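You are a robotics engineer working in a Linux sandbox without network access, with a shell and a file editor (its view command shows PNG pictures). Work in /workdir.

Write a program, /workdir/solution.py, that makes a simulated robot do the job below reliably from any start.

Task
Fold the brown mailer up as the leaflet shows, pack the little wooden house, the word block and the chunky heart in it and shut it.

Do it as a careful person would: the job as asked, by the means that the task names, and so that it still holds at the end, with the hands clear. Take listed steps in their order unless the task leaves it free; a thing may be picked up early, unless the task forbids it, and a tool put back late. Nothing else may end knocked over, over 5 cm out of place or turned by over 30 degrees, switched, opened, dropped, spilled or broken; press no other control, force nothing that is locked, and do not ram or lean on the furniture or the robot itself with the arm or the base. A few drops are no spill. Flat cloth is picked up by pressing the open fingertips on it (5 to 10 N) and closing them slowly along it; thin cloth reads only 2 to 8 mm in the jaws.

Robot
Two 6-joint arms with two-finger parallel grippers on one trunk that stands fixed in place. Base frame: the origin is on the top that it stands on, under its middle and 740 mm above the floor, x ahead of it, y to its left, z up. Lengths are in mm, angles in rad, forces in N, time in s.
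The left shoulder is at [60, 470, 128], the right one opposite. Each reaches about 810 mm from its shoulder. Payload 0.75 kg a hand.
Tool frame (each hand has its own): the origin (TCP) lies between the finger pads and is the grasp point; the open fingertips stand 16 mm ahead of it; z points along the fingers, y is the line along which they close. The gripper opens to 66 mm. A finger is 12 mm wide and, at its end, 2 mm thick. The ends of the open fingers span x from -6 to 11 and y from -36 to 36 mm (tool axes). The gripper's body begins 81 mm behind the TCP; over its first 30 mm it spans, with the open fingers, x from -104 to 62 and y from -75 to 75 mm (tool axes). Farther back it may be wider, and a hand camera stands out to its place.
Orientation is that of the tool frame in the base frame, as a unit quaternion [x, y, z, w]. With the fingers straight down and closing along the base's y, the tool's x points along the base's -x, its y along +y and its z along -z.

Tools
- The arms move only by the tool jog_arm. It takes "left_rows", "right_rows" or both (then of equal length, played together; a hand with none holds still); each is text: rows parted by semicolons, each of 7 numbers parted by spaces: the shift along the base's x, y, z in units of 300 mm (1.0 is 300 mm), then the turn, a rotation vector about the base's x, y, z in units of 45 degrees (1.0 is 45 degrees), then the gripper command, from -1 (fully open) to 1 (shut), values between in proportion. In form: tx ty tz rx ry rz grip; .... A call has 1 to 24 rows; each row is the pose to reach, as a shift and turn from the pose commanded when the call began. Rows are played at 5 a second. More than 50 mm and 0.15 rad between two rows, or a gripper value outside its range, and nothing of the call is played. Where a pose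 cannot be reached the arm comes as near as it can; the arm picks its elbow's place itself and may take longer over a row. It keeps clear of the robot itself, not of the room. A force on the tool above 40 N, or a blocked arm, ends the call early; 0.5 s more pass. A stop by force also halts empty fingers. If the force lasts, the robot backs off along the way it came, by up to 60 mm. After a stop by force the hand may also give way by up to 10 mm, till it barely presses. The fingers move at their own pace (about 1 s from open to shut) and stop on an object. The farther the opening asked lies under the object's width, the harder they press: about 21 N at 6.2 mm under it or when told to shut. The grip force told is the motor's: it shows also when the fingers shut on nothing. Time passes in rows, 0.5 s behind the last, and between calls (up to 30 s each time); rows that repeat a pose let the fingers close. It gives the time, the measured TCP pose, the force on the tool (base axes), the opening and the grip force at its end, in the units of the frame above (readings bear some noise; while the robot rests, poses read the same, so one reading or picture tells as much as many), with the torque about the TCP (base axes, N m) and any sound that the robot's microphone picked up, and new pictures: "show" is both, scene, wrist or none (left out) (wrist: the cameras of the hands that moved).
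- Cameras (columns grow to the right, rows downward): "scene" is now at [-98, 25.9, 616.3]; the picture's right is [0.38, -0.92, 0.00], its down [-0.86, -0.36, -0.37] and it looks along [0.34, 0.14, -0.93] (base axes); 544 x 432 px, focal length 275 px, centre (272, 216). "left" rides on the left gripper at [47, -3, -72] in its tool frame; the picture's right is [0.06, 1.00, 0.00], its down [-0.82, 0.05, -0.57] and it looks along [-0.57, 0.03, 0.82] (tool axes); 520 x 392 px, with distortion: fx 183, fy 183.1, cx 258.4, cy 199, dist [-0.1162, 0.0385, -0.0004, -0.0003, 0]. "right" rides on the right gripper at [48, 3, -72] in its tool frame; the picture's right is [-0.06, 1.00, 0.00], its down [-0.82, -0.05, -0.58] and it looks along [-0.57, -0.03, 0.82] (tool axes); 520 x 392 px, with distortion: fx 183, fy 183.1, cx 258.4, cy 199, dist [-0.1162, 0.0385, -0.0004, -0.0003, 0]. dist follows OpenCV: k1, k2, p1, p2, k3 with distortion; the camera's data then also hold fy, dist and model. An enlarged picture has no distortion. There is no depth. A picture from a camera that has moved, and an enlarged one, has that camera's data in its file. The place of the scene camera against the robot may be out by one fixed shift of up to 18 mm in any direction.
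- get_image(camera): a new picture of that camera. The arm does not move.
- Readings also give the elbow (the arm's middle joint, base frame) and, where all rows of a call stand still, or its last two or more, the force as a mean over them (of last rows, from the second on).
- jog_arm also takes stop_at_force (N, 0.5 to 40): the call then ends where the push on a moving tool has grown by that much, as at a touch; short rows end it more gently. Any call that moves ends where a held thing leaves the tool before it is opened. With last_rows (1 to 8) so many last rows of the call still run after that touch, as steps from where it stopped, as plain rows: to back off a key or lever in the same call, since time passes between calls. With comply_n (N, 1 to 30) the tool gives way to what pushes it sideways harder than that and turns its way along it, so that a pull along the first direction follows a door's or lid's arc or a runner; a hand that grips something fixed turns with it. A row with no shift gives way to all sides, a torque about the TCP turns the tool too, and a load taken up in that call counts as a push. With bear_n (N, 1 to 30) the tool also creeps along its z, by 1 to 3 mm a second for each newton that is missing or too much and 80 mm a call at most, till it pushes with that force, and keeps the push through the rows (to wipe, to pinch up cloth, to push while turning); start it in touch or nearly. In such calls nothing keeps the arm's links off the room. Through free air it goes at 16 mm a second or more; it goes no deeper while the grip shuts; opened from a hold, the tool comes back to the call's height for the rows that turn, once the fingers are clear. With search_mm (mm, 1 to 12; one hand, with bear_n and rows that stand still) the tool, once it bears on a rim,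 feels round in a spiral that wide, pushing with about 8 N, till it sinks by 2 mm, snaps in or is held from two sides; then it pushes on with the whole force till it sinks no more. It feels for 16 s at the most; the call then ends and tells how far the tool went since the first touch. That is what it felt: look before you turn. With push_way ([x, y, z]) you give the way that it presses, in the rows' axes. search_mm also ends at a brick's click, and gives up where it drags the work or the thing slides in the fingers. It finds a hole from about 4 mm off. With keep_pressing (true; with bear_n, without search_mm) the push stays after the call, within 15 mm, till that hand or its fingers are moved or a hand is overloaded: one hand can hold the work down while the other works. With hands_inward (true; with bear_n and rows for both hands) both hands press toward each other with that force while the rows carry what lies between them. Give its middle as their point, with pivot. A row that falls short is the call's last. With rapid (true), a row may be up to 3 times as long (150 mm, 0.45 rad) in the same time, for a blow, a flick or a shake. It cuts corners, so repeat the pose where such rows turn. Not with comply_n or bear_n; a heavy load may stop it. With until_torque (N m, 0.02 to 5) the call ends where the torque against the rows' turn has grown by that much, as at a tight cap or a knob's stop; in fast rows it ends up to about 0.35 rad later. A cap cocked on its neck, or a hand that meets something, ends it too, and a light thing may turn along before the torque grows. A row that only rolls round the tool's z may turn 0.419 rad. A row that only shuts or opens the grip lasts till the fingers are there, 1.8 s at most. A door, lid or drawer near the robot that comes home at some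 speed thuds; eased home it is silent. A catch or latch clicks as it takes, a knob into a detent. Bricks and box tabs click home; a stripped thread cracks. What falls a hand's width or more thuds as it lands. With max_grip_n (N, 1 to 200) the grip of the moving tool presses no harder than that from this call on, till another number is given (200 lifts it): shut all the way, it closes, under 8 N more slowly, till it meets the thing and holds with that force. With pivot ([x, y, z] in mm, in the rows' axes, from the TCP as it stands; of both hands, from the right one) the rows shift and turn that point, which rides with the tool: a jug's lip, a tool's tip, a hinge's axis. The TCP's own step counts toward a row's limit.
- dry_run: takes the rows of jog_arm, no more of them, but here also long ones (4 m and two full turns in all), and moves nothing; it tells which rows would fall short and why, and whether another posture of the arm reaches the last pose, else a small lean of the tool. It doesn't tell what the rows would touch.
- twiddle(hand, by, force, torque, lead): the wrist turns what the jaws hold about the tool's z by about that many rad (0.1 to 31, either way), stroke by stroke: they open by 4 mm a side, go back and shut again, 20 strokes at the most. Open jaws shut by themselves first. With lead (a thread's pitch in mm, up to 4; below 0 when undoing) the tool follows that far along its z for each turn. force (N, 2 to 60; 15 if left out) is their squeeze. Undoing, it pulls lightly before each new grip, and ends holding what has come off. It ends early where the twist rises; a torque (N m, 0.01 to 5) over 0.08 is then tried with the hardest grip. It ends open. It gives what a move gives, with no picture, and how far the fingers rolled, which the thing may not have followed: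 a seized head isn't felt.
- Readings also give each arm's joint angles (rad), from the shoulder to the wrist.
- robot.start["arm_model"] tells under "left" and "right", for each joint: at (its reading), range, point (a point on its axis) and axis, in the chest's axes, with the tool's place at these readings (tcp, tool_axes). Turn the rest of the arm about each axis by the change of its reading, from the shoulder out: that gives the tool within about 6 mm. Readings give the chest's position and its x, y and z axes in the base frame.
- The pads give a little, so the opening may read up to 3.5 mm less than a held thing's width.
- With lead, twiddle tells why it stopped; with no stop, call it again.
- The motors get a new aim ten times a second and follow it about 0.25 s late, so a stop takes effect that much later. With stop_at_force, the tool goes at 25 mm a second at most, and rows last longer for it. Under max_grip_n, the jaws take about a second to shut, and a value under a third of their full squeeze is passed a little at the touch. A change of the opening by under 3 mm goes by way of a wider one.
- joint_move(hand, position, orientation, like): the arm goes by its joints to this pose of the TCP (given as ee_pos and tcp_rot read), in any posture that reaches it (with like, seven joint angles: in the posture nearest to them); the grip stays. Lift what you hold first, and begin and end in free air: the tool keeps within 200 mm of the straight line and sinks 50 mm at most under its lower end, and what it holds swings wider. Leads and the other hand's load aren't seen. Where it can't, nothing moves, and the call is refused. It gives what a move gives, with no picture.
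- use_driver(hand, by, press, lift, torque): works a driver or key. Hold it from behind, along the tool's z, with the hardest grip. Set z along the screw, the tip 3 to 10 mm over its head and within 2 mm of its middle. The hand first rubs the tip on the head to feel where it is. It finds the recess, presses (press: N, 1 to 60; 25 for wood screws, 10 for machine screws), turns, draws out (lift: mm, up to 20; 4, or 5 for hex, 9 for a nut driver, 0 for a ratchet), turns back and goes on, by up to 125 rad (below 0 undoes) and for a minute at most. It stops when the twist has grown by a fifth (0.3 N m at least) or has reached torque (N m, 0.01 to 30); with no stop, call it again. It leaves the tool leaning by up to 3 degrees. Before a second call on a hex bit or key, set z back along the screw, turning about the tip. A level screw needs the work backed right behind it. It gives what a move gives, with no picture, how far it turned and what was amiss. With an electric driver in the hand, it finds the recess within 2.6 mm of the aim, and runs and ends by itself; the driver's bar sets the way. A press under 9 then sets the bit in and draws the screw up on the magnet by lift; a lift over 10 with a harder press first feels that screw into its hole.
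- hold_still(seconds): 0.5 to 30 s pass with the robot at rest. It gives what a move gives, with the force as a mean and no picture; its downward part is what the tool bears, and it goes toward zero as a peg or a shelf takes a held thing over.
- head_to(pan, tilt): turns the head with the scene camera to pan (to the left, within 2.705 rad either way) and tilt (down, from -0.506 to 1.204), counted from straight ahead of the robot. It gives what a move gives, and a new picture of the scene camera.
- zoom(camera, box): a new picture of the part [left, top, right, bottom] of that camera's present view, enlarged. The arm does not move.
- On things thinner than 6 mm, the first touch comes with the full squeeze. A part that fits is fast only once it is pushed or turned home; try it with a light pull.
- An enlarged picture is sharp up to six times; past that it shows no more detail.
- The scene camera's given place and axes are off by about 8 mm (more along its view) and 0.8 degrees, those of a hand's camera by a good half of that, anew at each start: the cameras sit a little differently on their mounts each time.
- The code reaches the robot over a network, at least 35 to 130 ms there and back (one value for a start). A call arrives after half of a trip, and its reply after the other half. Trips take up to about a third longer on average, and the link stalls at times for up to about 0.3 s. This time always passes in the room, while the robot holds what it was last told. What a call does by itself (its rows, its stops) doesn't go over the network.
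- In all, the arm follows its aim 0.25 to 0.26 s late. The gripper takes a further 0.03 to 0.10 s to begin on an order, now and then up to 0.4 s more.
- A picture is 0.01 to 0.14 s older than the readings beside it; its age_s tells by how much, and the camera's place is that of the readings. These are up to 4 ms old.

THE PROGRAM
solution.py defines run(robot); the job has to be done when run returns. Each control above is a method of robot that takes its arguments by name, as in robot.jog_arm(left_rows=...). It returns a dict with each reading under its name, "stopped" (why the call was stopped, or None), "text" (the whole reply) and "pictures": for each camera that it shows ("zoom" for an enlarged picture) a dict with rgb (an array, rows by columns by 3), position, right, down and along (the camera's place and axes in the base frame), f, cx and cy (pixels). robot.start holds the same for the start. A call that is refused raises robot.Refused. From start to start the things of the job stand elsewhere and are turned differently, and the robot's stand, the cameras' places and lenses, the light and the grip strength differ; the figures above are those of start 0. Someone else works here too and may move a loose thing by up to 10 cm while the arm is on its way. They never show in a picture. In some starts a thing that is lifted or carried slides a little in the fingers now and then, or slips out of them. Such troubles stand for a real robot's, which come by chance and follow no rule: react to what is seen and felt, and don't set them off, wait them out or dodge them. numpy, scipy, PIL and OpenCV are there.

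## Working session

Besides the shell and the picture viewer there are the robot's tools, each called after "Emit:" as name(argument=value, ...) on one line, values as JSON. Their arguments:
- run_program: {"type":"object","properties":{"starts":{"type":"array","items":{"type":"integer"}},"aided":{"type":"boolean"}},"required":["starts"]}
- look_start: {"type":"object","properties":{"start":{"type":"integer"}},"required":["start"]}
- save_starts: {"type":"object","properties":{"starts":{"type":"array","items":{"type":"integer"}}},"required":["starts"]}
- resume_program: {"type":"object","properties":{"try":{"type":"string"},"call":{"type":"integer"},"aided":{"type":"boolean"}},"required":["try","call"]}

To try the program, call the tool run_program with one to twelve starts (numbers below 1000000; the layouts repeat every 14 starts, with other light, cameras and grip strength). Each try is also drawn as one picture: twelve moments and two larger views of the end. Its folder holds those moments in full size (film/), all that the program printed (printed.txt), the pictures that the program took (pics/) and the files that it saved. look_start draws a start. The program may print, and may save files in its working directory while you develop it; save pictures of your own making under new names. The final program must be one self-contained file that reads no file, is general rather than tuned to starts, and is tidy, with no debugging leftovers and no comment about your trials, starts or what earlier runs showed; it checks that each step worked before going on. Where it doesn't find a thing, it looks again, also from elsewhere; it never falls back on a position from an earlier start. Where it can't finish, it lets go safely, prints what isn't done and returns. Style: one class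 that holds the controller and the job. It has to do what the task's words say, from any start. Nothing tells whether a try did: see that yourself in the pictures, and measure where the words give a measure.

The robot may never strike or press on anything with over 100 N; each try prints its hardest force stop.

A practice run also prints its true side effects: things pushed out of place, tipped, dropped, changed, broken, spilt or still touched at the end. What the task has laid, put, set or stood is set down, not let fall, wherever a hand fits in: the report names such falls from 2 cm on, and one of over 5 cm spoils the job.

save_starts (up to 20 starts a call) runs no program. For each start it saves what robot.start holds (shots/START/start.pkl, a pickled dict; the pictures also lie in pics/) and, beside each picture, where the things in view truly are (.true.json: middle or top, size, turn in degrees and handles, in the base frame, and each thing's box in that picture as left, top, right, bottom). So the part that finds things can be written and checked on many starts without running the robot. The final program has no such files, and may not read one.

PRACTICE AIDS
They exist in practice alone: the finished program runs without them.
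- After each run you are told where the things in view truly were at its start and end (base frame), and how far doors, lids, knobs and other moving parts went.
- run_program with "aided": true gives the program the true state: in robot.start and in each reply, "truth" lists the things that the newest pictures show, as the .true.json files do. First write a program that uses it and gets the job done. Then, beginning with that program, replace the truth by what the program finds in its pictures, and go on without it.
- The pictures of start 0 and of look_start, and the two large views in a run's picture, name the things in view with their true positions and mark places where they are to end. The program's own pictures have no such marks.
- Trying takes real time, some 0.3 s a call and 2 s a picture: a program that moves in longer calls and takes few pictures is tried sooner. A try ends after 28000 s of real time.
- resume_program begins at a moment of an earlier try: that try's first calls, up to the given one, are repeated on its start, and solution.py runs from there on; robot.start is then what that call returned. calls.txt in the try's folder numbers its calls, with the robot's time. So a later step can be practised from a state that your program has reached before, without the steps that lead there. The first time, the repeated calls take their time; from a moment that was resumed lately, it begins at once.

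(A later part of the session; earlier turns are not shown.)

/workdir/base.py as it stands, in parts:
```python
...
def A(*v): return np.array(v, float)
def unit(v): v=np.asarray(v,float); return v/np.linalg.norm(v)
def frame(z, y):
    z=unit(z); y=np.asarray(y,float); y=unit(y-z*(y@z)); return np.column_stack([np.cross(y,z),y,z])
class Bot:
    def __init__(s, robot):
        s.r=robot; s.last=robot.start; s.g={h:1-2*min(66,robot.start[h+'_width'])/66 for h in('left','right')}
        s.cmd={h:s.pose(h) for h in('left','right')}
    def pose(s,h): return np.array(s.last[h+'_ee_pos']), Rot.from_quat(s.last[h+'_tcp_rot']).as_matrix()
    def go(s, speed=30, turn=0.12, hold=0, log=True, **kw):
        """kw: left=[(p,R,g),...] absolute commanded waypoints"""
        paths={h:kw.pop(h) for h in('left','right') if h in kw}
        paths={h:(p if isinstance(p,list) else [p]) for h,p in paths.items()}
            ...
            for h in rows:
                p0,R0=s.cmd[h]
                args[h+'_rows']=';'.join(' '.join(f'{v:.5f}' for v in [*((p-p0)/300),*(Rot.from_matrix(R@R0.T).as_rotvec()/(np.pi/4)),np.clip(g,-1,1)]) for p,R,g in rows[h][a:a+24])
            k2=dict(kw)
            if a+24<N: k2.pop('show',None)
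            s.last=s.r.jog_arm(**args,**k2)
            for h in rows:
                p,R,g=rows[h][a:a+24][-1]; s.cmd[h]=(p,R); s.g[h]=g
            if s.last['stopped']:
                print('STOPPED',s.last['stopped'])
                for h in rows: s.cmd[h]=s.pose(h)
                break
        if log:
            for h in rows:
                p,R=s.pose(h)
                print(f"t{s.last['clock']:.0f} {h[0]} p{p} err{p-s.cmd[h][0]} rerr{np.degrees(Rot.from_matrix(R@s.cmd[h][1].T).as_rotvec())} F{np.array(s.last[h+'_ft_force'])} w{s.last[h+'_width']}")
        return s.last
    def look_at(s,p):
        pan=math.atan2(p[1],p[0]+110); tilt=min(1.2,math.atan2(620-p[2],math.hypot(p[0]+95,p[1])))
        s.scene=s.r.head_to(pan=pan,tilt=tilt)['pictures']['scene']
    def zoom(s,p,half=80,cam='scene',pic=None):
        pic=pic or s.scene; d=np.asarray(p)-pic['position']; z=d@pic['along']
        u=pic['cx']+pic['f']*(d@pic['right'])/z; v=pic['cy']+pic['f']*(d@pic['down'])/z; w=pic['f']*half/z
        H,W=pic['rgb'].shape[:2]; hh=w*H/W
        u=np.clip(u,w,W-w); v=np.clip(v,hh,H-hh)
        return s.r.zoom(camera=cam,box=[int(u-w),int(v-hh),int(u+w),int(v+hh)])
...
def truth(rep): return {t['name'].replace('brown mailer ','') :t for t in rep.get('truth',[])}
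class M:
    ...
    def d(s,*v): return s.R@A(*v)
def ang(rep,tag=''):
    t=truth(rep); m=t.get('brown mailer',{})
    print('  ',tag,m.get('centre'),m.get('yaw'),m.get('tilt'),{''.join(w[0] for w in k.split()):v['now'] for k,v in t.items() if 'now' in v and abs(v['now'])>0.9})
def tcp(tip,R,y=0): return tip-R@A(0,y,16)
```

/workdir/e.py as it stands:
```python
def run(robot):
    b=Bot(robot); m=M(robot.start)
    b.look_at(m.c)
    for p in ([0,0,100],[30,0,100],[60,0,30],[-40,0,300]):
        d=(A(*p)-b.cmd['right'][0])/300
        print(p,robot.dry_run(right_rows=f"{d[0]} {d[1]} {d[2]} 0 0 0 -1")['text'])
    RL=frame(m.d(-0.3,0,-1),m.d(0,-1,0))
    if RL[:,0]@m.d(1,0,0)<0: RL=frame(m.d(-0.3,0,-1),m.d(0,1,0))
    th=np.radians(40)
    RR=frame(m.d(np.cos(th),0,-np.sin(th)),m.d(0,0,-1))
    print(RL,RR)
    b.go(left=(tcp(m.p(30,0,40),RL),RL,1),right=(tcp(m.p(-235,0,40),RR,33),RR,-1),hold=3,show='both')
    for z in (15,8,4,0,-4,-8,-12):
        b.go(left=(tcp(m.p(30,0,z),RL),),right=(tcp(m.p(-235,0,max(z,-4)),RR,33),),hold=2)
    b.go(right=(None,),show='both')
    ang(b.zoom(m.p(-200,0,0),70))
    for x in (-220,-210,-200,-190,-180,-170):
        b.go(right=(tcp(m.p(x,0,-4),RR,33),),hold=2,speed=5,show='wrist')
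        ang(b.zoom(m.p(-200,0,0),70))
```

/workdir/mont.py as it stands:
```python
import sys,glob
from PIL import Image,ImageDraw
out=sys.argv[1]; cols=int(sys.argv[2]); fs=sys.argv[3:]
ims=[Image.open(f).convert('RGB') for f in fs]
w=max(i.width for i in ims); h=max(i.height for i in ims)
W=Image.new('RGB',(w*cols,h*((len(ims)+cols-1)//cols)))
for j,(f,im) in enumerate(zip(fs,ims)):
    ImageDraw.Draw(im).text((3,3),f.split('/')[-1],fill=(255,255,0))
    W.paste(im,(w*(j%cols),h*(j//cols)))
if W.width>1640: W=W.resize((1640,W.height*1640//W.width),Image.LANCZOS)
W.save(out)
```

Emit:
run_program(starts=[1], aided=true)

```text
start 1: the program ran to its end; ended at 26 s after 28 calls; force stops 0; side effects: none; picture: runs/005_start1/film.png
truly, at the start (base frame, mm): brown mailer middle [250.0, -113.0, 2.0], turned 86.0 degrees; little wooden house middle [217.0, 333.0, 13.0], turned -3.0 degrees; brown mailer inside top [246.0, -112.0, 3.0], turned 86.0 degrees; word block middle [297.0, 337.0, 13.0], turned -92.0 degrees; chunky heart middle [136.0, 329.0, 13.0], turned -79.0 degrees; order tray middle [217.0, 333.0, 8.0], turned -87.0 degrees; brown mailer left inner wall middle [237.0, -295.0, 2.0], turned to 0.0 degrees (shut 90.0, open 0.0); brown mailer left front ear middle [321.0, -228.0, 2.0], turned to -0.0 degrees (shut 90.0, open 0.0); brown mailer left wall top middle [239.0, -264.0, 2.0], turned to 0.0 degrees (shut 90.0, open 0.0); brown mailer left outer wall middle [241.0, -232.0, 2.0], turned to -0.0 degrees (shut 90.0, open 0.0); brown mailer right inner wall middle [262.0, 69.0, 2.0], turned to 0.0 degrees (shut 90.0, open 0.0); brown mailer left back ear middle [162.0, -217.0, 2.0], turned to 0.0 degrees (shut 90.0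, open 0.0); brown mailer front wall middle [330.0, -118.0, 2.0], turned to 0.0 degrees (shut 90.0, open 0.0); brown mailer right wall top middle [260.0, 38.0, 2.0], turned to 0.0 degrees (shut 90.0, open 0.0); brown mailer right front ear middle [337.0, -8.0, 2.0], turned to -0.0 degrees (shut 90.0, open 0.0); brown mailer right outer wall middle [258.0, 6.0, 2.0], turned to -0.0 degrees (shut 90.0, open 0.0)
truly, at the end (base frame, mm): brown mailer middle [250.0, -113.0, 2.0], turned 86.0 degrees; little wooden house middle [217.0, 333.0, 13.0], turned -3.0 degrees; brown mailer inside top [246.0, -112.0, 3.0], turned 86.0 degrees; word block middle [297.0, 337.0, 13.0], turned -92.0 degrees; chunky heart middle [136.0, 329.0, 13.0], turned -79.0 degrees; brown mailer right outer wall middle [258.0, 6.0, 2.0], turned to -0.0 degrees (shut 90.0, open 0.0); brown mailer right wall top middle [260.0, 38.0, 2.0], turned to 0.0 degrees (shut 90.0, open 0.0); brown mailer right front ear middle [337.0, -8.0, 2.0], turned to -0.0 degrees (shut 90.0, open 0.0); brown mailer right inner wall middle [262.0, 69.0, 2.0], turned to 0.0 degrees (shut 90.0, open 0.0); brown mailer right back ear middle [178.0, 3.0, 2.0], turned to 0.0 degrees (shut 90.0, open 0.0); brown mailer left inner wall middle [237.0, -295.0, 2.0], turned to 0.0 degrees (shut 90.0, open 0.0); brown mailer left wall top middle [239.0, -264.0, 2.0], turned to 0.0 degrees (shut 90.0, open 0.0); brown mailer left outer wall middle [241.0, -232.0, 2.0], turned to -0.0 degrees (shut 90.0, open 0.0); brown mailer left front ear middle [321.0, -228.0, 2.0], turned to -0.0 degrees (shut 90.0, open 0.0); brown mailer front wall middle [330.0, -118.0, 2.0], turned to 0.0 degrees (shut 90.0, open 0.0); brown mailer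 back wall middle [169.0, -107.0, 2.0], turned to -0.0 degrees (shut 90.0, open 0.0)
truly, parts that move: brown mailer left inner wall turns from 90 (shut) to 0 (open) degrees: 0 at the start, 0 to 0 on the way, 0 at the end; brown mailer left front ear turns from 90 (shut) to 0 (open) degrees: -0 at the start, -0 to -0 on the way, -0 at the end; brown mailer left wall top turns from 90 (shut) to 0 (open) degrees: 0 at the start, 0 to 0 on the way, 0 at the end; brown mailer left outer wall turns from 90 (shut) to 0 (open) degrees: -0 at the start, -0 to -0 on the way, -0 at the end; brown mailer right inner wall turns from 90 (shut) to 0 (open) degrees: 0 at the start, 0 to 0 on the way, 0 at the end; brown mailer left back ear turns from 90 (shut) to 0 (open) degrees: 0 at the start, 0 to 0 on the way, 0 at the end; brown mailer front wall turns from 90 (shut) to 0 (open) degrees: 0 at the start, 0 to 0 on the way, 0 at the end; brown mailer right wall top turns from 90 (shut) to 0 (open) degrees: 0 at the start, 0 to 0 on the way, 0 at the end
8]
 [-0.  -0.8 -0.6]]
t9 l p[270.2  -4.2  80.7] err[17.8 74.3 25.4] rerr[ 2.6  2.5 14.7] F[-3.   6.5  0.5] w2.0
t9 r p[ 270.2 -367.6  111.2] err[ 36.  -29.1  35.6] rerr[  0.1  17.1 -35.6] F[-0.7  1.2  0.8] w66.2
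t9 l p[271.3  -8.1  60.5] err[18.9 70.4 30.2] rerr[ 1.9  2.4 14.3] F[0.5 0.  2.3] w0.2
t9 r p[ 270.3 -366.3  110. ] err[ 36.1 -27.8  59.4] rerr[ -0.2  17.1 -35.4] F[-0.1 -0.6  2.9] w66.2
t10 l p[271.3  -8.4  53.4] err[18.9 70.1 30.1] rerr[ 1.8  2.3 14.5] F[ 0.7 -1.   3. ] w0.2
t10 r p[ 269.6 -365.   108.1] err[ 35.4 -26.5  64.5] rerr[ -0.3  17.2 -35.6] F[ 0.5 -0.4  2.9] w66.2
t11 l p[271.5  -8.5  49. ] err[19.1 70.  29.7] rerr[ 1.8  2.4 14.3] F[ 1.  -0.7  2. ] w0.2
t11 r p[ 269.7 -364.9  104.9] err[ 35.5 -26.4  65.3] rerr[ -0.3  17.5 -35.9] F[ 0.2 -2.   2.8] w66.2
t12 l p[271.7  -8.7  45.7] err[19.3 69.8 30.4] rerr[ 1.8  2.2 14.3] F[ 0.2 -0.7  2.1] w0.2
t12 r p[ 269.6 -364.8  104.7] err[ 35.4 -26.3  69.1] rerr[ -0.3  17.5 -35.9] F[ 0.4 -0.8  3.1] w66.2
t13 l p[271.1  -8.4  41.2] err[18.7 70.1 29.9] rerr[ 1.8  2.3 14.3] F[0.1 0.3 2.3] w0.2
t13 r p[ 268.9 -363.2  101.7] err[ 34.7 -24.7  70.1] rerr[ -0.5  17.3 -35.7] F[-0.4 -0.9  3. ] w66.2
t14 l p[271.1  -8.6  37.5] err[18.7 69.9 30.2] rerr[ 1.8  2.3 14.3] F[-0.2 -0.6  2.9] w0.2
t14 r p[ 268.7 -363.2  101.4] err[ 34.5 -24.7  69.8] rerr[ -0.5  17.5 -35.8] F[-0.2 -1.6  1.9] w66.2
t16 l p[271.3  -8.8  33.9] err[18.9 69.7 30.6] rerr[ 1.8  2.3 14.3] F[-0.2 -0.5  3. ] w0.2
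t16 r p[ 268.5 -363.1  101.2] err[ 34.3 -24.6  69.6] rerr[ -0.6  17.6 -35.8] F[ 0.1 -0.1  2.3] w66.2
t16 r p[ 268.4 -363.3  101.1] err[ 34.2 -24.8  69.5] rerr[ -0.6  17.6 -35.8] F[ 0.2 -0.9  2.7] w66.2
    [250.0, -113.0, 2.0] 86.0 0 {}
t18 r p[ 269.8 -349.2  100.7] err[ 34.5 -25.7  69.1] rerr[ -0.7  17.3 -35.6] F[ 0.8 -1.9  2.6] w66.2
    [250.0, -113.0, 2.0] 86.0 0 {}
t20 r p[ 270.1 -339.9  100.2] err[ 34.1 -26.3  68.6] rerr[ -0.7  17.3 -35.6] F[-0.1 -1.   2.1] w66.2
    [250.0, -113.0, 2.0] 86.0 0 {}
t21 r p[ 269.6 -329.6   99.3] err[ 32.9 -26.   67.7] rerr[ -0.7  17.4 -35.6] F[-1.  -2.2  1.4] w66.2
    [250.0, -113.0, 2.0] 86.0 0 {}
t23 r p[ 269.  -319.7   97. ] err[ 31.6 -26.1  65.4] rerr[ -0.9  17.7 -35.5] F[-2.4 -3.  -0.1] w66.2
    [250.0, -113.0, 2.0] 86.0 0 {}
t25 r p[ 268.7 -310.    96.3] err[ 30.6 -26.4  64.7] rerr[ -1.   17.9 -35.6] F[-3.8 -1.9 -0.2] w66.2
    [250.0, -113.0, 2.0] 86.0 0 {}
t26 r p[ 269.1 -300.5   96.4] err[ 30.3 -26.8  64.8] rerr[ -1.   17.9 -35.6] F[-3.3 -1.7 -0.2] w66.2
    [250.0, -113.0, 2.0] 86.0 0 {}
```

```bash
cd /workdir; head -20 runs/005_start1/printed.txt; cat runs/005_start1/calls.txt | head -12
```

```text
[0, 0, 100] right hand would fall short: row 1 (row 1: the arm would meet the robot's body; short by 52.0 mm and 0.0 rad; no clear posture reaches the last pose from here)
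[30, 0, 100] right hand would fall short: row 1 (row 1: the arm would meet the robot's body; short by 28.0 mm and 0.0 rad; no clear posture reaches the last pose from here; it does with the tool turned by [-0.192, 0.192, 0.0] rad about the base axes)
[60, 0, 30] right hand would fall short: row 1 (row 1: the arm would meet the robot's body; short by 20.0 mm and 0.0 rad; no clear posture reaches the last pose from here; it does with the tool turned by [-0.192, 0.192, 0.0] rad about the base axes)
[-40, 0, 300] right hand would fall short: row 1 (row 1: the arm would meet the robot's body; short by 33.0 mm and 0.0 rad; no clear posture reaches the last pose from here; it does with the tool turned by [0.367, 0.367, 0.0] rad about the base axes)
[[ 0.1  1.  -0. ]
 [ 1.  -0.1 -0.3]
 [-0.3 -0.  -1. ]] [[ 1.  -0.   0.1]
 [-0.1 -0.6  0.8]
 [-0.  -0.8 -0.6]]
t9 l p[270.2  -4.2  80.7] err[17.8 74.3 25.4] rerr[ 2.6  2.5 14.7] F[-3.   6.5  0.5] w2.0
t9 r p[ 270.2 -367.6  111.2] err[ 36.  -29.1  35.6] rerr[  0.1  17.1 -35.6] F[-0.7  1.2  0.8] w66.2
t9 l p[271.3  -8.1  60.5] err[18.9 70.4 30.2] rerr[ 1.9  2.4 14.3] F[0.5 0.  2.3] w0.2
t9 r p[ 270.3 -366.3  110. ] err[ 36.1 -27.8  59.4] rerr[ -0.2  17.1 -35.4] F[-0.1 -0.6  2.9] w66.2
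t10 l p[271.3  -8.4  53.4] err[18.9 70.1 30.1] rerr[ 1.8  2.3 14.5] F[ 0.7 -1.   3. ] w0.2
t10 r p[ 269.6 -365.   108.1] err[ 35.4 -26.5  64.5] rerr[ -0.3  17.2 -35.6] F[ 0.5 -0.4  2.9] w66.2
t11 l p[271.5  -8.5  49. ] err[19.1 70.  29.7] rerr[ 1.8  2.4 14.3] F[ 1.  -0.7  2. ] w0.2
t11 r p[ 269.7 -364.9  104.9] err[ 35.5 -26.4  65.3] rerr[ -0.3  17.5 -35.9] F[ 0.2 -2.   2.8] w66.2
t12 l p[271.7  -8.7  45.7] err[19.3 69.8 30.4] rerr[ 1.8  2.2 14.3] F[ 0.2 -0.7  2.1] w0.2
t12 r p[ 269.6 -364.8  104.7] err[ 35.4 -26.3  69.1] rerr[ -0.3  17.5 -35.9] F[ 0.4 -0.8  3.1] w66.2
t13 l p[271.1  -8.4  41.2] err[18.7 70.1 29.9] rerr[ 1.8  2.3 14.3] F[0.1 0.3 2.3] w0.2
1 1.5 s head_to
2 1.5 s dry_run
3 1.6 s dry_run
4 1.6 s dry_run
5 1.7 s dry_run
6 7.8 s jog_arm
7 8.6 s jog_arm
8 9.4 s jog_arm
9 10.1 s jog_arm
10 11.3 s jog_arm
11 12.1 s jog_arm
12 13.2 s jog_arm
```

```bash
cd /workdir; python3 - <<'EOF'
s=open('base.py').read()
s=s.replace("            if s.last['stopped']:","            extra(s.last)\n            if s.last['stopped']:")
s=s.replace("class Bot:","""def extra(rep):
    for l in rep['text'].split('\\n'):
        if not l.startswith(('clock','left_','right_','chest','head pan','left joints allow','right joints allow')): print('   >>',l[:400])
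class Bot:""")
open('base.py','w').write(s)
s=open('e.py').read()
s=s.replace("    for p in ([0,0,100]","    for p in () and ([0,0,100]")
s=s.replace("    for z in (15","    print(b.last['text']); return\n    for z in (15")
open('e2.py','w').write(s)
EOF
cat base.py e2.py > solution.py
```

```text
(no output)
```

Emit:
run_program(starts=[1], aided=true)

```text
start 1: the program ran to its end; ended at 8 s after 3 calls; force stops 0; side effects: none; picture: runs/006_start1/film.png
truly, at the start (base frame, mm): brown mailer middle [250.0, -113.0, 2.0], turned 86.0 degrees; little wooden house middle [217.0, 333.0, 13.0], turned -3.0 degrees; brown mailer inside top [246.0, -112.0, 3.0], turned 86.0 degrees; word block middle [297.0, 337.0, 13.0], turned -92.0 degrees; chunky heart middle [136.0, 329.0, 13.0], turned -79.0 degrees; order tray middle [217.0, 333.0, 8.0], turned -87.0 degrees; brown mailer left inner wall middle [237.0, -295.0, 2.0], turned to 0.0 degrees (shut 90.0, open 0.0); brown mailer left front ear middle [321.0, -228.0, 2.0], turned to -0.0 degrees (shut 90.0, open 0.0); brown mailer left wall top middle [239.0, -264.0, 2.0], turned to 0.0 degrees (shut 90.0, open 0.0); brown mailer left outer wall middle [241.0, -232.0, 2.0], turned to -0.0 degrees (shut 90.0, open 0.0); brown mailer right inner wall middle [262.0, 69.0, 2.0], turned to 0.0 degrees (shut 90.0, open 0.0); brown mailer left back ear middle [162.0, -217.0, 2.0], turned to 0.0 degrees (shut 90.0, open 0.0); brown mailer front wall middle [330.0, -118.0, 2.0], turned to 0.0 degrees (shut 90.0, open 0.0); brown mailer right wall top middle [260.0, 38.0, 2.0], turned to 0.0 degrees (shut 90.0, open 0.0); brown mailer right front ear middle [337.0, -8.0, 2.0], turned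 to -0.0 degrees (shut 90.0, open 0.0); brown mailer right outer wall middle [258.0, 6.0, 2.0], turned to -0.0 degrees (shut 90.0, open 0.0)
truly, at the end (base frame, mm): brown mailer middle [250.0, -113.0, 2.0], turned 86.0 degrees; little wooden house middle [217.0, 333.0, 13.0], turned -3.0 degrees; brown mailer inside top [246.0, -112.0, 3.0], turned 86.0 degrees; word block middle [297.0, 337.0, 13.0], turned -92.0 degrees; chunky heart middle [136.0, 329.0, 13.0], turned -79.0 degrees; brown mailer right outer wall middle [258.0, 6.0, 2.0], turned to -0.0 degrees (shut 90.0, open 0.0); brown mailer right wall top middle [260.0, 38.0, 2.0], turned to 0.0 degrees (shut 90.0, open 0.0); brown mailer right front ear middle [337.0, -8.0, 2.0], turned to -0.0 degrees (shut 90.0, open 0.0); brown mailer right inner wall middle [262.0, 69.0, 2.0], turned to 0.0 degrees (shut 90.0, open 0.0); brown mailer right back ear middle [178.0, 3.0, 2.0], turned to 0.0 degrees (shut 90.0, open 0.0); brown mailer left inner wall middle [237.0, -295.0, 2.0], turned to 0.0 degrees (shut 90.0, open 0.0); brown mailer front wall middle [330.0, -118.0, 2.0], turned to 0.0 degrees (shut 90.0, open 0.0); brown mailer left wall top middle [239.0, -264.0, 2.0], turned to 0.0 degrees (shut 90.0, open 0.0); brown mailer back wall middle [169.0, -107.0, 2.0], turned to -0.0 degrees (shut 90.0, open 0.0); brown mailer left outer wall middle [241.0, -232.0, 2.0], turned to -0.0 degrees (shut 90.0, open 0.0); brown mailer left front ear middle [321.0, -228.0, 2.0], turned to -0.0 degrees (shut 90.0, open 0.0)
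truly, parts that move: brown mailer left inner wall turns from 90 (shut) to 0 (open) degrees: 0 at the start, 0 to 0 on the way, 0 at the end; brown mailer left front ear turns from 90 (shut) to 0 (open) degrees: -0 at the start, -0 to -0 on the way, -0 at the end; brown mailer left wall top turns from 90 (shut) to 0 (open) degrees: 0 at the start, 0 to 0 on the way, 0 at the end; brown mailer left outer wall turns from 90 (shut) to 0 (open) degrees: -0 at the start, -0 to -0 on the way, -0 at the end; brown mailer right inner wall turns from 90 (shut) to 0 (open) degrees: 0 at the start, 0 to 0 on the way, 0 at the end; brown mailer left back ear turns from 90 (shut) to 0 (open) degrees: 0 at the start, 0 to 0 on the way, 0 at the end; brown mailer front wall turns from 90 (shut) to 0 (open) degrees: 0 at the start, 0 to 0 on the way, 0 at the end; brown mailer right wall top turns from 90 (shut) to 0 (open) degrees: 0 at the start, 0 to 0 on the way, 0 at the end
[[ 0.1  1.  -0. ]
 [ 1.  -0.1 -0.3]
 [-0.3 -0.  -1. ]] [[ 1.  -0.   0.1]
 [-0.1 -0.6  0.8]
 [-0.  -0.8 -0.6]]
   >> right hand out of reach, approached as far as the arm can: row 21 (row 21: joint 6 at its end (1 is at the shoulder); short by 9.0 mm and 0.122 rad)
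   >> right hand out of reach, approached as far as the arm can: row 1 (row 1: joint 6 at its end (1 is at the shoulder); short by 9.0 mm and 0.105 rad)
t8 l p[270.5  -4.8  80.7] err[18.1 73.7 25.4] rerr[ 2.5  2.4 14.8] F[-2.9  6.7  0.6] w1.9
t8 r p[ 270.7 -368.   110.9] err[ 36.5 -29.5  35.3] rerr[ -0.   17.1 -35.7] F[1.1 0.7 1. ] w66.2
clock: 8.4
left_ee_pos: [270.5, -4.8, 80.7]
left_tcp_rot: [0.63, 0.766, -0.093, 0.082]
left_ft_force: [-2.9, 6.7, 0.6]
left_wrist_torque: [0.16, 0.05, -0.03]
left_width: 1.9
left_grip_force: 0.1
left_joint angles: [1.115, 0.471, 0.0, 1.419, 0.119, 1.028, -0.314]
left_elbow: [144.9, 299.9, 369.3]
right_ee_pos: [270.7, -368.0, 110.9]
right_tcp_rot: [0.845, -0.368, 0.01, -0.388]
right_ft_force: [1.1, 0.7, 1.0]
right_wrist_torque: [-0.11, -0.02, -0.03]
right_width: 66.2
right_grip_force: 0.1
right_joint angles: [-0.182, -0.515, 0.0, 2.679, 0.967, 0.998, -3.065]
right_elbow: [-32.6, -453.5, 416.1]
right hand out of reach, approached as far as the arm can: row 1 (row 1: joint 6 at its end (1 is at the shoulder); short by 9.0 mm and 0.105 rad)
left joints allow a turn about the tool's z of: [2.618, -3.316]
right joints allow a turn about the tool's z of: [6.109, 0.0]
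chest position: [0.1, 0.1, 128.1]
chest axes: [[1.0, 0.0, 0.0], [0.0, 1.0, 0.0], [0.0, 0.0, 1.0]]
head pan, tilt: [-0.302, 1.04]
```

```bash
cd /workdir; cat >> base.py <<'EOF'
class Kin:
    def __init__(s,start,h):
        m=start['arm_model'][h]; k=[0,1,3,4,5,6]
        s.q0=np.array(m['at'])[k]; s.lim=np.array(m['range'])[k]; s.pt=np.array(m['point'])[k]+A(0,0,128)
        s.ax=np.array([unit(a) for a in np.array(m['axis'])[k]]); s.p0=np.array(m['tcp'])+A(0,0,128); s.R0=Rot.from_matrix(np.array(m['tool_axes']).T).as_matrix()
    def fk(s,q):
        R=np.eye(3); t=np.zeros(3); ax=[]; pt=[]
        for i in range(6):
            ax.append(R@s.ax[i]); pt.append(R@s.pt[i]+t)
            Ri=cv2.Rodrigues(s.ax[i]*(q[i]-s.q0[i]))[0]; t=t+R@(s.pt[i]-Ri@s.pt[i]); R=R@Ri
        p=R@s.p0+t; ax=np.array(ax); pt=np.array(pt)
        return p,R@s.R0,np.vstack([np.cross(ax,p-pt).T,ax.T]),pt
    def ik(s,p,R,q,n=60):
        q=np.array(q,float); W=A(1,1,1,200,200,200)
        for _ in range(n):
            p1,R1,J,_=s.fk(q); e=np.r_[p-p1,cv2.Rodrigues(R@R1.T)[0].ravel()]*W
            if np.linalg.norm(e)<0.05: break
            J=J*W[:,None]; dq=np.linalg.solve(J.T@J+25*np.eye(6),J.T@e); q+=dq*min(1,0.3/np.abs(dq).max())
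        return q,np.linalg.norm(e)
EOF
python3 - <<'EOF'
s=open('/workdir/base.py').read()
s=s.replace("if s.last['stopped']:\n","if s.last['stopped'] or 'out of reach' in s.last['text']:\n")
open('/workdir/base.py','w').write(s)
EOF
cat > e.py <<'EOF'
def run(robot):
    b=Bot(robot); m=M(robot.start)
    b.look_at(m.c)
    RL=frame(m.d(-0.3,0,-1),m.d(0,1,0))
    if RL[:,0]@m.d(1,0,0)<0: RL=frame(m.d(-0.3,0,-1),m.d(0,-1,0))
    th=np.radians(40)
    RR=frame(m.d(np.cos(th),0,-np.sin(th)),m.d(0,0,1))
    b.go(left=(tcp(m.p(30,0,40),RL),RL,1),right=(tcp(m.p(-235,0,40),RR,-33),RR,-1),hold=3,show='both')
    print(b.last['left_joint angles'],b.last['right_joint angles'])
    for z in (15,8,4,0,-4,-8,-12):
        b.go(left=(tcp(m.p(30,0,z),RL),),right=(tcp(m.p(-235,0,max(z,-4)),RR,-33),),hold=2)
    b.go(right=(None,),show='both')
    ang(b.zoom(m.p(-200,0,0),70))
    for x in (-220,-210,-200,-190,-180,-170):
        b.go(right=(tcp(m.p(x,0,-4),RR,-33),),hold=2,speed=5,show='wrist')
        ang(b.zoom(m.p(-200,0,0),70))
EOF
cat base.py e.py > solution.py
```

```text
(no output)
```

Emit:
run_program(starts=[1], aided=true)

```text
start 1: the program ran to its end; ended at 25 s after 23 calls; force stops 2, the hardest at 55 N; side effects: mailer is still touched; mailer left inner is still touched; picture: runs/007_start1/film.png
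truly, at the start (base frame, mm): brown mailer middle [250.0, -113.0, 2.0], turned 86.0 degrees; little wooden house middle [217.0, 333.0, 13.0], turned -3.0 degrees; brown mailer inside top [246.0, -112.0, 3.0], turned 86.0 degrees; word block middle [297.0, 337.0, 13.0], turned -92.0 degrees; chunky heart middle [136.0, 329.0, 13.0], turned -79.0 degrees; order tray middle [217.0, 333.0, 8.0], turned -87.0 degrees; brown mailer left inner wall middle [237.0, -295.0, 2.0], turned to 0.0 degrees (shut 90.0, open 0.0); brown mailer left front ear middle [321.0, -228.0, 2.0], turned to -0.0 degrees (shut 90.0, open 0.0); brown mailer left wall top middle [239.0, -264.0, 2.0], turned to 0.0 degrees (shut 90.0, open 0.0); brown mailer left outer wall middle [241.0, -232.0, 2.0], turned to -0.0 degrees (shut 90.0, open 0.0); brown mailer right inner wall middle [262.0, 69.0, 2.0], turned to 0.0 degrees (shut 90.0, open 0.0); brown mailer left back ear middle [162.0, -217.0, 2.0], turned to 0.0 degrees (shut 90.0, open 0.0); brown mailer front wall middle [330.0, -118.0, 2.0], turned to 0.0 degrees (shut 90.0, open 0.0); brown mailer right wall top middle [260.0, 38.0, 2.0], turned to 0.0 degrees (shut 90.0, open 0.0); brown mailer right front ear middle [337.0, -8.0, 2.0], turned to -0.0 degrees (shut 90.0, open 0.0); brown mailer right outer wall middle [258.0, 6.0, 2.0], turned to -0.0 degrees (shut 90.0, open 0.0)
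truly, at the end (base frame, mm): brown mailer middle [252.0, -72.0, 2.0], turned 87.0 degrees; little wooden house middle [217.0, 333.0, 13.0], turned -3.0 degrees; brown mailer inside top [248.0, -72.0, 3.0], turned 87.0 degrees; word block middle [297.0, 337.0, 13.0], turned -92.0 degrees; chunky heart middle [136.0, 329.0, 13.0], turned -79.0 degrees; brown mailer left inner wall middle [243.0, -255.0, 2.0], turned to 0.1 degrees (shut 90.0, open 0.0); brown mailer left wall top middle [244.0, -223.0, 2.0], turned to 0.0 degrees (shut 90.0, open 0.0); brown mailer front wall middle [332.0, -76.0, 2.0], turned to 0.2 degrees (shut 90.0, open 0.0); brown mailer back wall middle [170.0, -68.0, 2.0], turned to -0.0 degrees (shut 90.0, open 0.0); brown mailer left outer wall middle [246.0, -192.0, 2.0], turned to -0.0 degrees (shut 90.0, open 0.0); brown mailer right outer wall middle [257.0, 47.0, 2.0], turned to -0.0 degrees (shut 90.0, open 0.0); brown mailer left front ear middle [326.0, -186.0, 2.0], turned to 0.0 degrees (shut 90.0, open 0.0); brown mailer left back ear middle [167.0, -179.0, 2.0], turned to 0.2 degrees (shut 90.0, open 0.0); brown mailer right front ear middle [336.0, 34.0, 2.0], turned to 0.0 degrees (shut 90.0, open 0.0); brown mailer right back ear middle [177.0, 42.0, 2.0], turned to 0.0 degrees (shut 90.0, open 0.0); brown mailer right wall top middle [259.0, 79.0, 2.0], turned to 0.0 degrees (shut 90.0, open 0.0)
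truly, parts that move: brown mailer left inner wall turns from 90 (shut) to 0 (open) degrees: 0 at the start, 0 to 0.1 on the way, 0.1 at the end; brown mailer left front ear turns from 90 (shut) to 0 (open) degrees: -0 at the start, -0 to -0 on the way, 0 at the end; brown mailer left wall top turns from 90 (shut) to 0 (open) degrees: 0 at the start, 0 to 0.2 on the way, 0 at the end; brown mailer left outer wall turns from 90 (shut) to 0 (open) degrees: -0 at the start, -0 to 0.1 on the way, -0 at the end; brown mailer right inner wall turns from 90 (shut) to 0 (open) degrees: 0 at the start, 0 to 0 on the way, -0 at the end; brown mailer left back ear turns from 90 (shut) to 0 (open) degrees: 0 at the start, 0 to 0.2 on the way, 0.2 at the end; brown mailer front wall turns from 90 (shut) to 0 (open) degrees: 0 at the start, 0 to 0.2 on the way, 0.2 at the end; brown mailer right wall top turns from 90 (shut) to 0 (open) degrees: 0 at the start, 0 to 0 on the way, 0 at the end
[-0.2 -0.6 -0.4] F[1.9 0.3 3.7] w66.2
t11 l p[253.2 -77.8  20.9] err[0.8 0.7 5.6] rerr[-0.7  0.3  0.1] F[0.9 0.4 9.8] w0.0
t11 r p[ 235.  -338.6   41.7] err[ 0.8 -0.1  6.1] rerr[-0.2 -0.6 -0.4] F[1.2 0.6 2.5] w66.2
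t12 l p[253.5 -78.4  20.8] err[1.1 0.1 9.5] rerr[-1.   0.2  0.3] F[ 1.3  0.1 14.2] w0.0
t12 r p[ 234.5 -338.6   37.5] err[ 0.3 -0.1  5.9] rerr[-0.2 -0.6 -0.4] F[ 0.4 -0.7  2.1] w66.2
t13 l p[253.6 -79.5  20.5] err[ 1.2 -1.  13.2] rerr[-1.4  0.2  0.2] F[ 1.4  2.6 17. ] w0.0
t13 r p[ 234.4 -338.6   37.4] err[ 0.2 -0.1  5.8] rerr[-0.2 -0.6 -0.4] F[0.8 0.6 3.1] w66.2
t14 l p[253.8 -80.3  20.5] err[ 1.4 -1.8 17.2] rerr[-1.7  0.1  0.1] F[-0.5  2.4 20.9] w0.0
t14 r p[ 234.2 -338.6   37.3] err[-0.  -0.1  5.7] rerr[-0.2 -0.6 -0.4] F[-0.3 -0.1  2.3] w66.2
t15 r p[ 234.1 -338.6   37.2] err[-0.1 -0.1  5.6] rerr[-0.2 -0.5 -0.6] F[ 0.3 -1.   2.1] w66.2
    [251.0, -117.0, 2.0] 86.0 0 {}
t17 r p[ 235.4 -324.    37. ] err[ 0.1 -0.5  5.4] rerr[-0.2 -0.7 -0.4] F[ 0.5 -2.4  1.9] w66.2
    [251.0, -117.0, 2.0] 86.0 0 {}
t18 r p[ 236.2 -317.6   35.9] err[ 0.2 -4.   4.3] rerr[-0.4 -0.1 -1.1] F[ -6.6 -23.6  20.3] w65.7
    [251.0, -117.0, 2.0] 86.0 0 {}
   >> stops so far: 1, the hardest at 55 N
   >> stopped in row 2 (right hand): the force on the tool passed its limit at 55 N (the readings are from after the stop); the commanded pose is now the measured one
STOPPED stopped in row 2 (right hand): the force on the tool passed its limit at 55 N (the readings are from after the stop); the commanded pose is now the measured one
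t19 r p[ 237.1 -315.6   36.3] err[0. 0. 0.] rerr[0. 0. 0.] F[0.2 1.4 0.7] w65.7
    [251.0, -115.0, 2.0] 86.0 0 {}
   >> stops so far: 1, the hardest at 55 N
t21 r p[ 239.9 -296.9   36. ] err[ 2.5 -3.3  4.4] rerr[ 0.5 -0.8 -0.7] F[ -4.2 -11.6  17.4] w64.9
    [252.0, -95.0, 2.0] 87.0 0 {}
   >> stops so far: 2, the hardest at 55 N
   >> stopped in row 4 (right hand): the force on the tool passed its limit at 40 N (the readings are from after the stop); the commanded pose is now the measured one
STOPPED stopped in row 4 (right hand): the force on the tool passed its limit at 40 N (the readings are from after the stop); the commanded pose is now the measured one
t23 r p[ 240.6 -293.1   36.3] err[0. 0. 0.] rerr[0. 0. 0.] F[-1.1  1.6  1.9] w66.0
    [252.0, -90.0, 2.0] 87.0 0 {}
   >> stops so far: 2, the hardest at 55 N
t25 r p[ 241.5 -275.6   36. ] err[ 2.7 -1.9  4.4] rerr[ 0.6 -0.8 -0.8] F[ -4.4 -12.3  16. ] w65.3
    [252.0, -72.0, 2.0] 87.0 0 {}
```

```bash
cd /workdir; head -12 runs/007_start1/printed.txt; P=runs/007_start1/pics; ls $P/*.png | tr '\n' ' '; python3 mont.py v/a.png 3 $(ls $P/*zoom.png | head -3) $(ls $P/*right.png | sed -n '3,5p')
```

```text
t6 l p[252.5 -74.   52.6] err[ 0.1  4.5 -2.7] rerr[0.  0.5 0.2] F[-2.7  7.9  0.7] w0.0
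t6 r p[ 233.5 -338.2   80.6] err[-0.7  0.3  5. ] rerr[-0.2 -0.5 -0.6] F[ 1.1 -0.7  3.4] w66.2
[1.185, 0.686, 0.0, 1.15, 0.154, 1.052, -0.51] [-0.127, -0.328, 0.0, 2.731, 1.031, 1.098, -0.724]
t7 l p[253.3 -76.6  31.8] err[0.9 1.9 1.5] rerr[-0.4  0.3  0.1] F[ 1.8 -1.6  2.2] w0.0
t7 r p[ 234.6 -338.1   55.6] err[0.4 0.4 5. ] rerr[-0.2 -0.5 -0.6] F[ 0.4 -0.5  3.5] w66.2
t8 l p[253.1 -76.5  24.5] err[0.7 2.  1.2] rerr[-0.2  0.4  0.1] F[ 0.4 -0.9  1.9] w0.0
t8 r p[ 234.4 -338.7   49.1] err[ 0.2 -0.2  5.5] rerr[-0.2 -0.6 -0.3] F[ 1.  -0.5  3. ] w66.2
t10 l p[253.1 -76.6  20.9] err[0.7 1.9 1.6] rerr[-0.4  0.4  0.1] F[1.2 0.2 5.8] w0.0
t10 r p[ 234.9 -338.7   45.5] err[ 0.7 -0.2  5.9] rerr[-0.2 -0.6 -0.4] F[1.9 0.3 3.7] w66.2
t11 l p[253.2 -77.8  20.9] err[0.8 0.7 5.6] rerr[-0.7  0.3  0.1] F[0.9 0.4 9.8] w0.0
t11 r p[ 235.  -338.6   41.7] err[ 0.8 -0.1  6.1] rerr[-0.2 -0.6 -0.4] F[1.2 0.6 2.5] w66.2
t12 l p[253.5 -78.4  20.8] err[1.1 0.1 9.5] rerr[-1.   0.2  0.3] F[ 1.3  0.1 14.2] w0.0
runs/007_start1/pics/000_left.png runs/007_start1/pics/000_right.png runs/007_start1/pics/000_scene.png runs/007_start1/pics/001_scene.png runs/007_start1/pics/002_left.png runs/007_start1/pics/002_right.png runs/007_start1/pics/002_scene.png runs/007_start1/pics/011_right.png runs/007_start1/pics/011_scene.png runs/007_start1/pics/012_zoom.png runs/007_start1/pics/013_right.png runs/007_start1/pics/014_zoom.png runs/007_start1/pics/015_right.png runs/007_start1/pics/016_zoom.png runs/007_start1/pics/017_right.png runs/007_start1/pics/018_zoom.png runs/007_start1/pics/019_right.png runs/007_start1/pics/021_zoom.png runs/007_start1/pics/022_right.png runs/007_start1/pics/023_zoom.png runs/007_start1/pics/024_right.png runs/007_start1/pics/025_zoom.png 
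```

View /workdir/v/a.png

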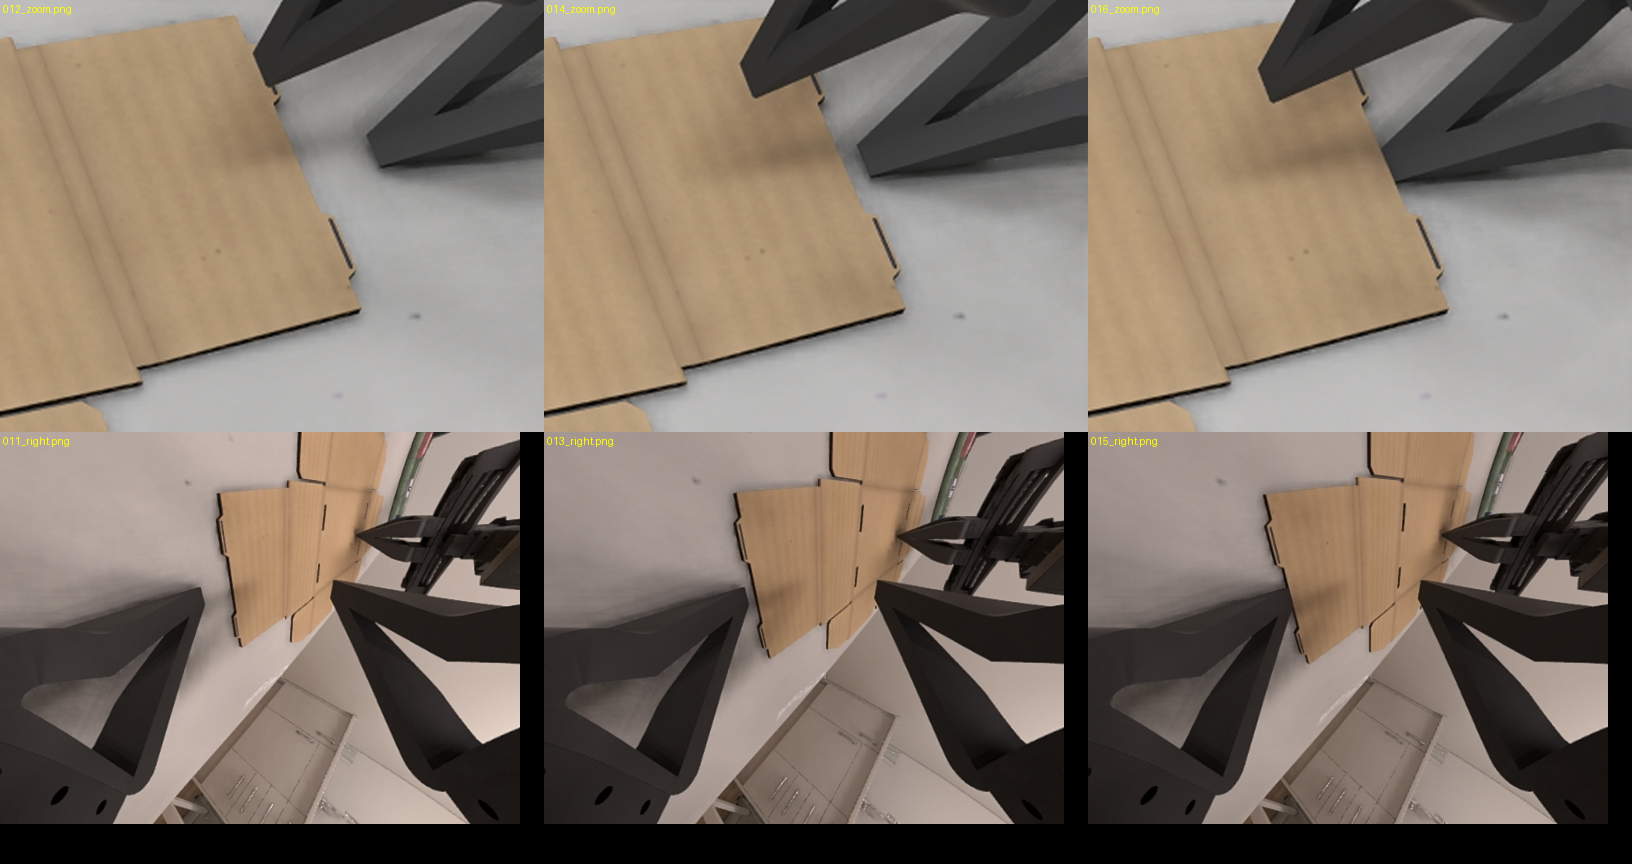

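```bash
cd /workdir; cat > e.py <<'EOF'
def run(robot):
    b=Bot(robot); b.g['left']=1
    b.look_at(A(250,-200,0)); m=M(b.last if 'truth' in b.last and 'brown mailer' in truth(b.last) else robot.get_image(camera='scene'))
    p,R=b.cmd['right']
    way=list(m.d(1,0,0))
    b.go(right=(p+A(0,0,-1.5),),hold=2)
    b.go(right=(None,),hold=10,bear_n=5,push_way=way); b.cmd['right']=b.pose('right')
    ang(b.zoom(m.p(-160,0,20),100))
    for i in range(8):
        b.go(right=(b.cmd['right'][0]+A(0,0,5),),speed=1,hold=2,bear_n=5,push_way=way,show='wrist'); b.cmd['right']=b.pose('right')
        ang(b.zoom(m.p(-160,0,20),100))
EOF
cat base.py e.py > solution.py
```

```text
(no output)
```

Emit:
resume_program(try="runs/007_start1", call=13, aided=true)

```text
start 1: the program ran to its end; ended at 38 s after 20 calls; force stops 0; side effects: mailer is still touched; picture: runs/008_start1/film.png
truly, at the start (base frame, mm): brown mailer middle [250.0, -113.0, 2.0], turned 86.0 degrees; little wooden house middle [217.0, 333.0, 13.0], turned -3.0 degrees; brown mailer inside top [246.0, -112.0, 3.0], turned 86.0 degrees; word block middle [297.0, 337.0, 13.0], turned -92.0 degrees; chunky heart middle [136.0, 329.0, 13.0], turned -79.0 degrees; order tray middle [217.0, 333.0, 8.0], turned -87.0 degrees; brown mailer left inner wall middle [237.0, -295.0, 2.0], turned to 0.0 degrees (shut 90.0, open 0.0); brown mailer left front ear middle [321.0, -228.0, 2.0], turned to -0.0 degrees (shut 90.0, open 0.0); brown mailer left wall top middle [239.0, -264.0, 2.0], turned to 0.0 degrees (shut 90.0, open 0.0); brown mailer left outer wall middle [241.0, -232.0, 2.0], turned to -0.0 degrees (shut 90.0, open 0.0); brown mailer right inner wall middle [262.0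, 69.0, 2.0], turned to 0.0 degrees (shut 90.0, open 0.0); brown mailer left back ear middle [162.0, -217.0, 2.0], turned to 0.0 degrees (shut 90.0, open 0.0); brown mailer front wall middle [330.0, -118.0, 2.0], turned to 0.0 degrees (shut 90.0, open 0.0); brown mailer right wall top middle [260.0, 38.0, 2.0], turned to 0.0 degrees (shut 90.0, open 0.0); brown mailer right front ear middle [337.0, -8.0, 2.0], turned to -0.0 degrees (shut 90.0, open 0.0); brown mailer right outer wall middle [258.0, 6.0, 2.0], turned to -0.0 degrees (shut 90.0, open 0.0)
truly, at the end (base frame, mm): brown mailer middle [251.0, -117.0, 2.0], turned 86.0 degrees; little wooden house middle [217.0, 333.0, 13.0], turned -3.0 degrees; brown mailer inside top [247.0, -117.0, 3.0], turned 86.0 degrees; word block middle [297.0, 337.0, 13.0], turned -92.0 degrees; chunky heart middle [136.0, 329.0, 13.0], turned -79.0 degrees; brown mailer left wall top middle [240.0, -268.0, 2.0], turned to -0.0 degrees (shut 90.0, open 0.0); brown mailer left outer wall middle [242.0, -237.0, 2.0], turned to 0.0 degrees (shut 90.0, open 0.0); brown mailer right outer wall middle [259.0, 2.0, 2.0], turned to 0.0 degrees (shut 90.0, open 0.0); brown mailer left inner wall middle [238.0, -299.0, 2.0], turned to -0.0 degrees (shut 90.0, open 0.0); brown mailer front wall middle [331.0, -123.0, 2.0], turned to 0.0 degrees (shut 90.0, open 0.0); brown mailer back wall middle [170.0, -112.0, 2.0], turned to 0.0 degrees (shut 90.0, open 0.0); brown mailer right front ear middle [338.0, -13.0, 2.0], turned to 0.0 degrees (shut 90.0, open 0.0); brown mailer left back ear middle [163.0, -222.0, 2.0], turned to 0.0 degrees (shut 90.0, open 0.0); brown mailer right back ear middle [179.0, -2.0, 2.0], turned to 0.0 degrees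 (shut 90.0, open 0.0); brown mailer right wall top middle [261.0, 34.0, 2.0], turned to -0.0 degrees (shut 90.0, open 0.0); brown mailer left front ear middle [322.0, -233.0, 2.0], turned to -0.0 degrees (shut 90.0, open 0.0)
truly, parts that move: brown mailer left inner wall turns from 90 (shut) to 0 (open) degrees: 0 at the start, 0 to 0 on the way, -0 at the end; brown mailer left front ear turns from 90 (shut) to 0 (open) degrees: -0 at the start, -0 to -0 on the way, -0 at the end; brown mailer left wall top turns from 90 (shut) to 0 (open) degrees: 0 at the start, 0 to 0 on the way, -0 at the end; brown mailer left outer wall turns from 90 (shut) to 0 (open) degrees: -0 at the start, -0 to 0.1 on the way, 0 at the end; brown mailer right inner wall turns from 90 (shut) to 0 (open) degrees: 0 at the start, 0 to 0 on the way, -0 at the end; brown mailer left back ear turns from 90 (shut) to 0 (open) degrees: 0 at the start, 0 to 0 on the way, 0 at the end; brown mailer front wall turns from 90 (shut) to 0 (open) degrees: 0 at the start, 0 to 0 on the way, 0 at the end; brown mailer right wall top turns from 90 (shut) to 0 (open) degrees: 0 at the start, 0 to 0 on the way, -0 at the end
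t19 r p[ 235.4 -323.6   36.3] err[-0.1  0.2  0.9] rerr[ 0.   0.2 -0.3] F[-1.8 -5.2  7.9] w65.9
t22 r p[ 235.6 -323.5   36.1] err[0.1 0.3 0.7] rerr[ 0.   0.3 -0.5] F[-2.5 -9.3 13.8] w65.5
    [251.0, -117.0, 2.0] 86.0 0 {}
t24 r p[ 232.1 -320.2   36.5] err[-3.5  3.3 -4.6] rerr[-0.1  1.   0.5] F[ 2.4  0.2 -3.9] w65.9
    [251.0, -117.0, 2.0] 86.0 0 {}
t26 r p[ 231.3 -314.2   40.6] err[-0.8  6.  -0.9] rerr[-0.1  0.3 -0.3] F[ 0.6 -0.9 -2.2] w65.9
    [251.0, -117.0, 2.0] 86.0 0 {}
t28 r p[ 231.3 -305.8   45. ] err[ 0.   8.4 -0.6] rerr[0.  0.1 0.3] F[ 0.2 -1.3 -2.8] w65.9
    [251.0, -117.0, 2.0] 86.0 0 {}
t30 r p[ 231.6 -297.2   49.7] err[ 0.3  8.6 -0.3] rerr[-0.2  0.1 -0.1] F[ 0.2 -1.3 -4. ] w65.9
    [251.0, -117.0, 2.0] 86.0 0 {}
t32 r p[ 233.  -288.9   54.8] err[1.4 8.3 0.1] rerr[-0.  -0.1 -0. ] F[-0.5 -0.7 -2.2] w65.9
    [251.0, -117.0, 2.0] 86.0 0 {}
t34 r p[ 232.7 -279.9   58.7] err[-0.3  9.  -1.1] rerr[-0.1  0.1  0.2] F[-0.1 -1.  -3.5] w65.9
    [251.0, -117.0, 2.0] 86.0 0 {}
t36 r p[ 234.1 -270.7   63.7] err[1.4 9.2 0. ] rerr[-0.1 -0.1 -0. ] F[ 0.1 -1.1 -2.6] w65.9
    [251.0, -117.0, 2.0] 86.0 0 {}
t38 r p[ 235.3 -261.3   68.8] err[1.2 9.4 0.1] rerr[-0.  -0.1 -0. ] F[-1.  -1.2 -2.6] w65.9
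    [251.0, -117.0, 2.0] 86.0 0 {}
```

```bash
cd /workdir; cat >> base.py <<'EOF'
def touch(b,h,d,dist=24,f=4,step=1.0):
    b.go(**{h:(b.cmd[h][0]+unit(d)*dist,)},speed=step,stop_at_force=f)
    return b.pose(h)[0]
def settle(b,h,p,R=None,tol=0.6,n=5):
    for i in range(n):
        e=p-b.pose(h)[0]
        if np.linalg.norm(e)<tol: break
        b.go(**{h:(b.cmd[h][0]+0.9*e,)},log=False)
    print('settled',h,i,p-b.pose(h)[0],'cmd-meas',b.cmd[h][0]-b.pose(h)[0])
EOF
sed -i "s/        if not l.startswith(('clock'/        if not l.startswith(('stops so far','stopped in','clock'/; s/print('STOPPED',s.last\['stopped'\])/print('STOPPED',str(s.last['stopped'])[:110])/" base.py
cat > e.py <<'EOF'
def run(robot):
    import time; t0=time.time()
    b=Bot(robot); m=M(robot.start)
    b.look_at(m.c)
    RL=frame(m.d(-0.3,0,-1),m.d(0,1,0))
    if RL[:,0]@m.d(1,0,0)<0: RL=frame(m.d(-0.3,0,-1),m.d(0,-1,0))
    th=np.radians(65)
    RR=frame(m.d(np.cos(th),0,-np.sin(th)),m.d(0,0,1))
    b.go(left=(tcp(m.p(30,0,30),RL),RL,1),right=(tcp(m.p(-220,0,20),RR,-33),RR,-1),hold=3)
    b.go(left=(tcp(m.p(30,0,-12),RL),),speed=6,hold=2)
    p=touch(b,'right',[0,0,-1],30)
    settle(b,'right',p+A(0,0,0.5))
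    b.go(right=(None,),show='wrist')
    ang(b.zoom(m.p(-170,0,10),90))
    p=touch(b,'right',m.d(1,0,0),20,f=3,step=0.6)
    ang(b.zoom(m.p(-170,0,10),90))
    for g in (-0.8,-0.6,-0.3,0,0.3,0.6,1):
        b.go(right=(None,None,g),hold=4,max_grip_n=10,show='wrist'); print(b.last['right_grip_force'])
        ang(b.zoom(m.p(-170,0,10),90))
    for i in range(4):
        b.go(right=(b.cmd['right'][0]+m.d(3,0,8),),speed=2,hold=2,show='wrist')
        ang(b.zoom(m.p(-170,0,10),90))
    print('real',time.time()-t0)
EOF
cat base.py e.py > solution.py
```

```text
(no output)
```

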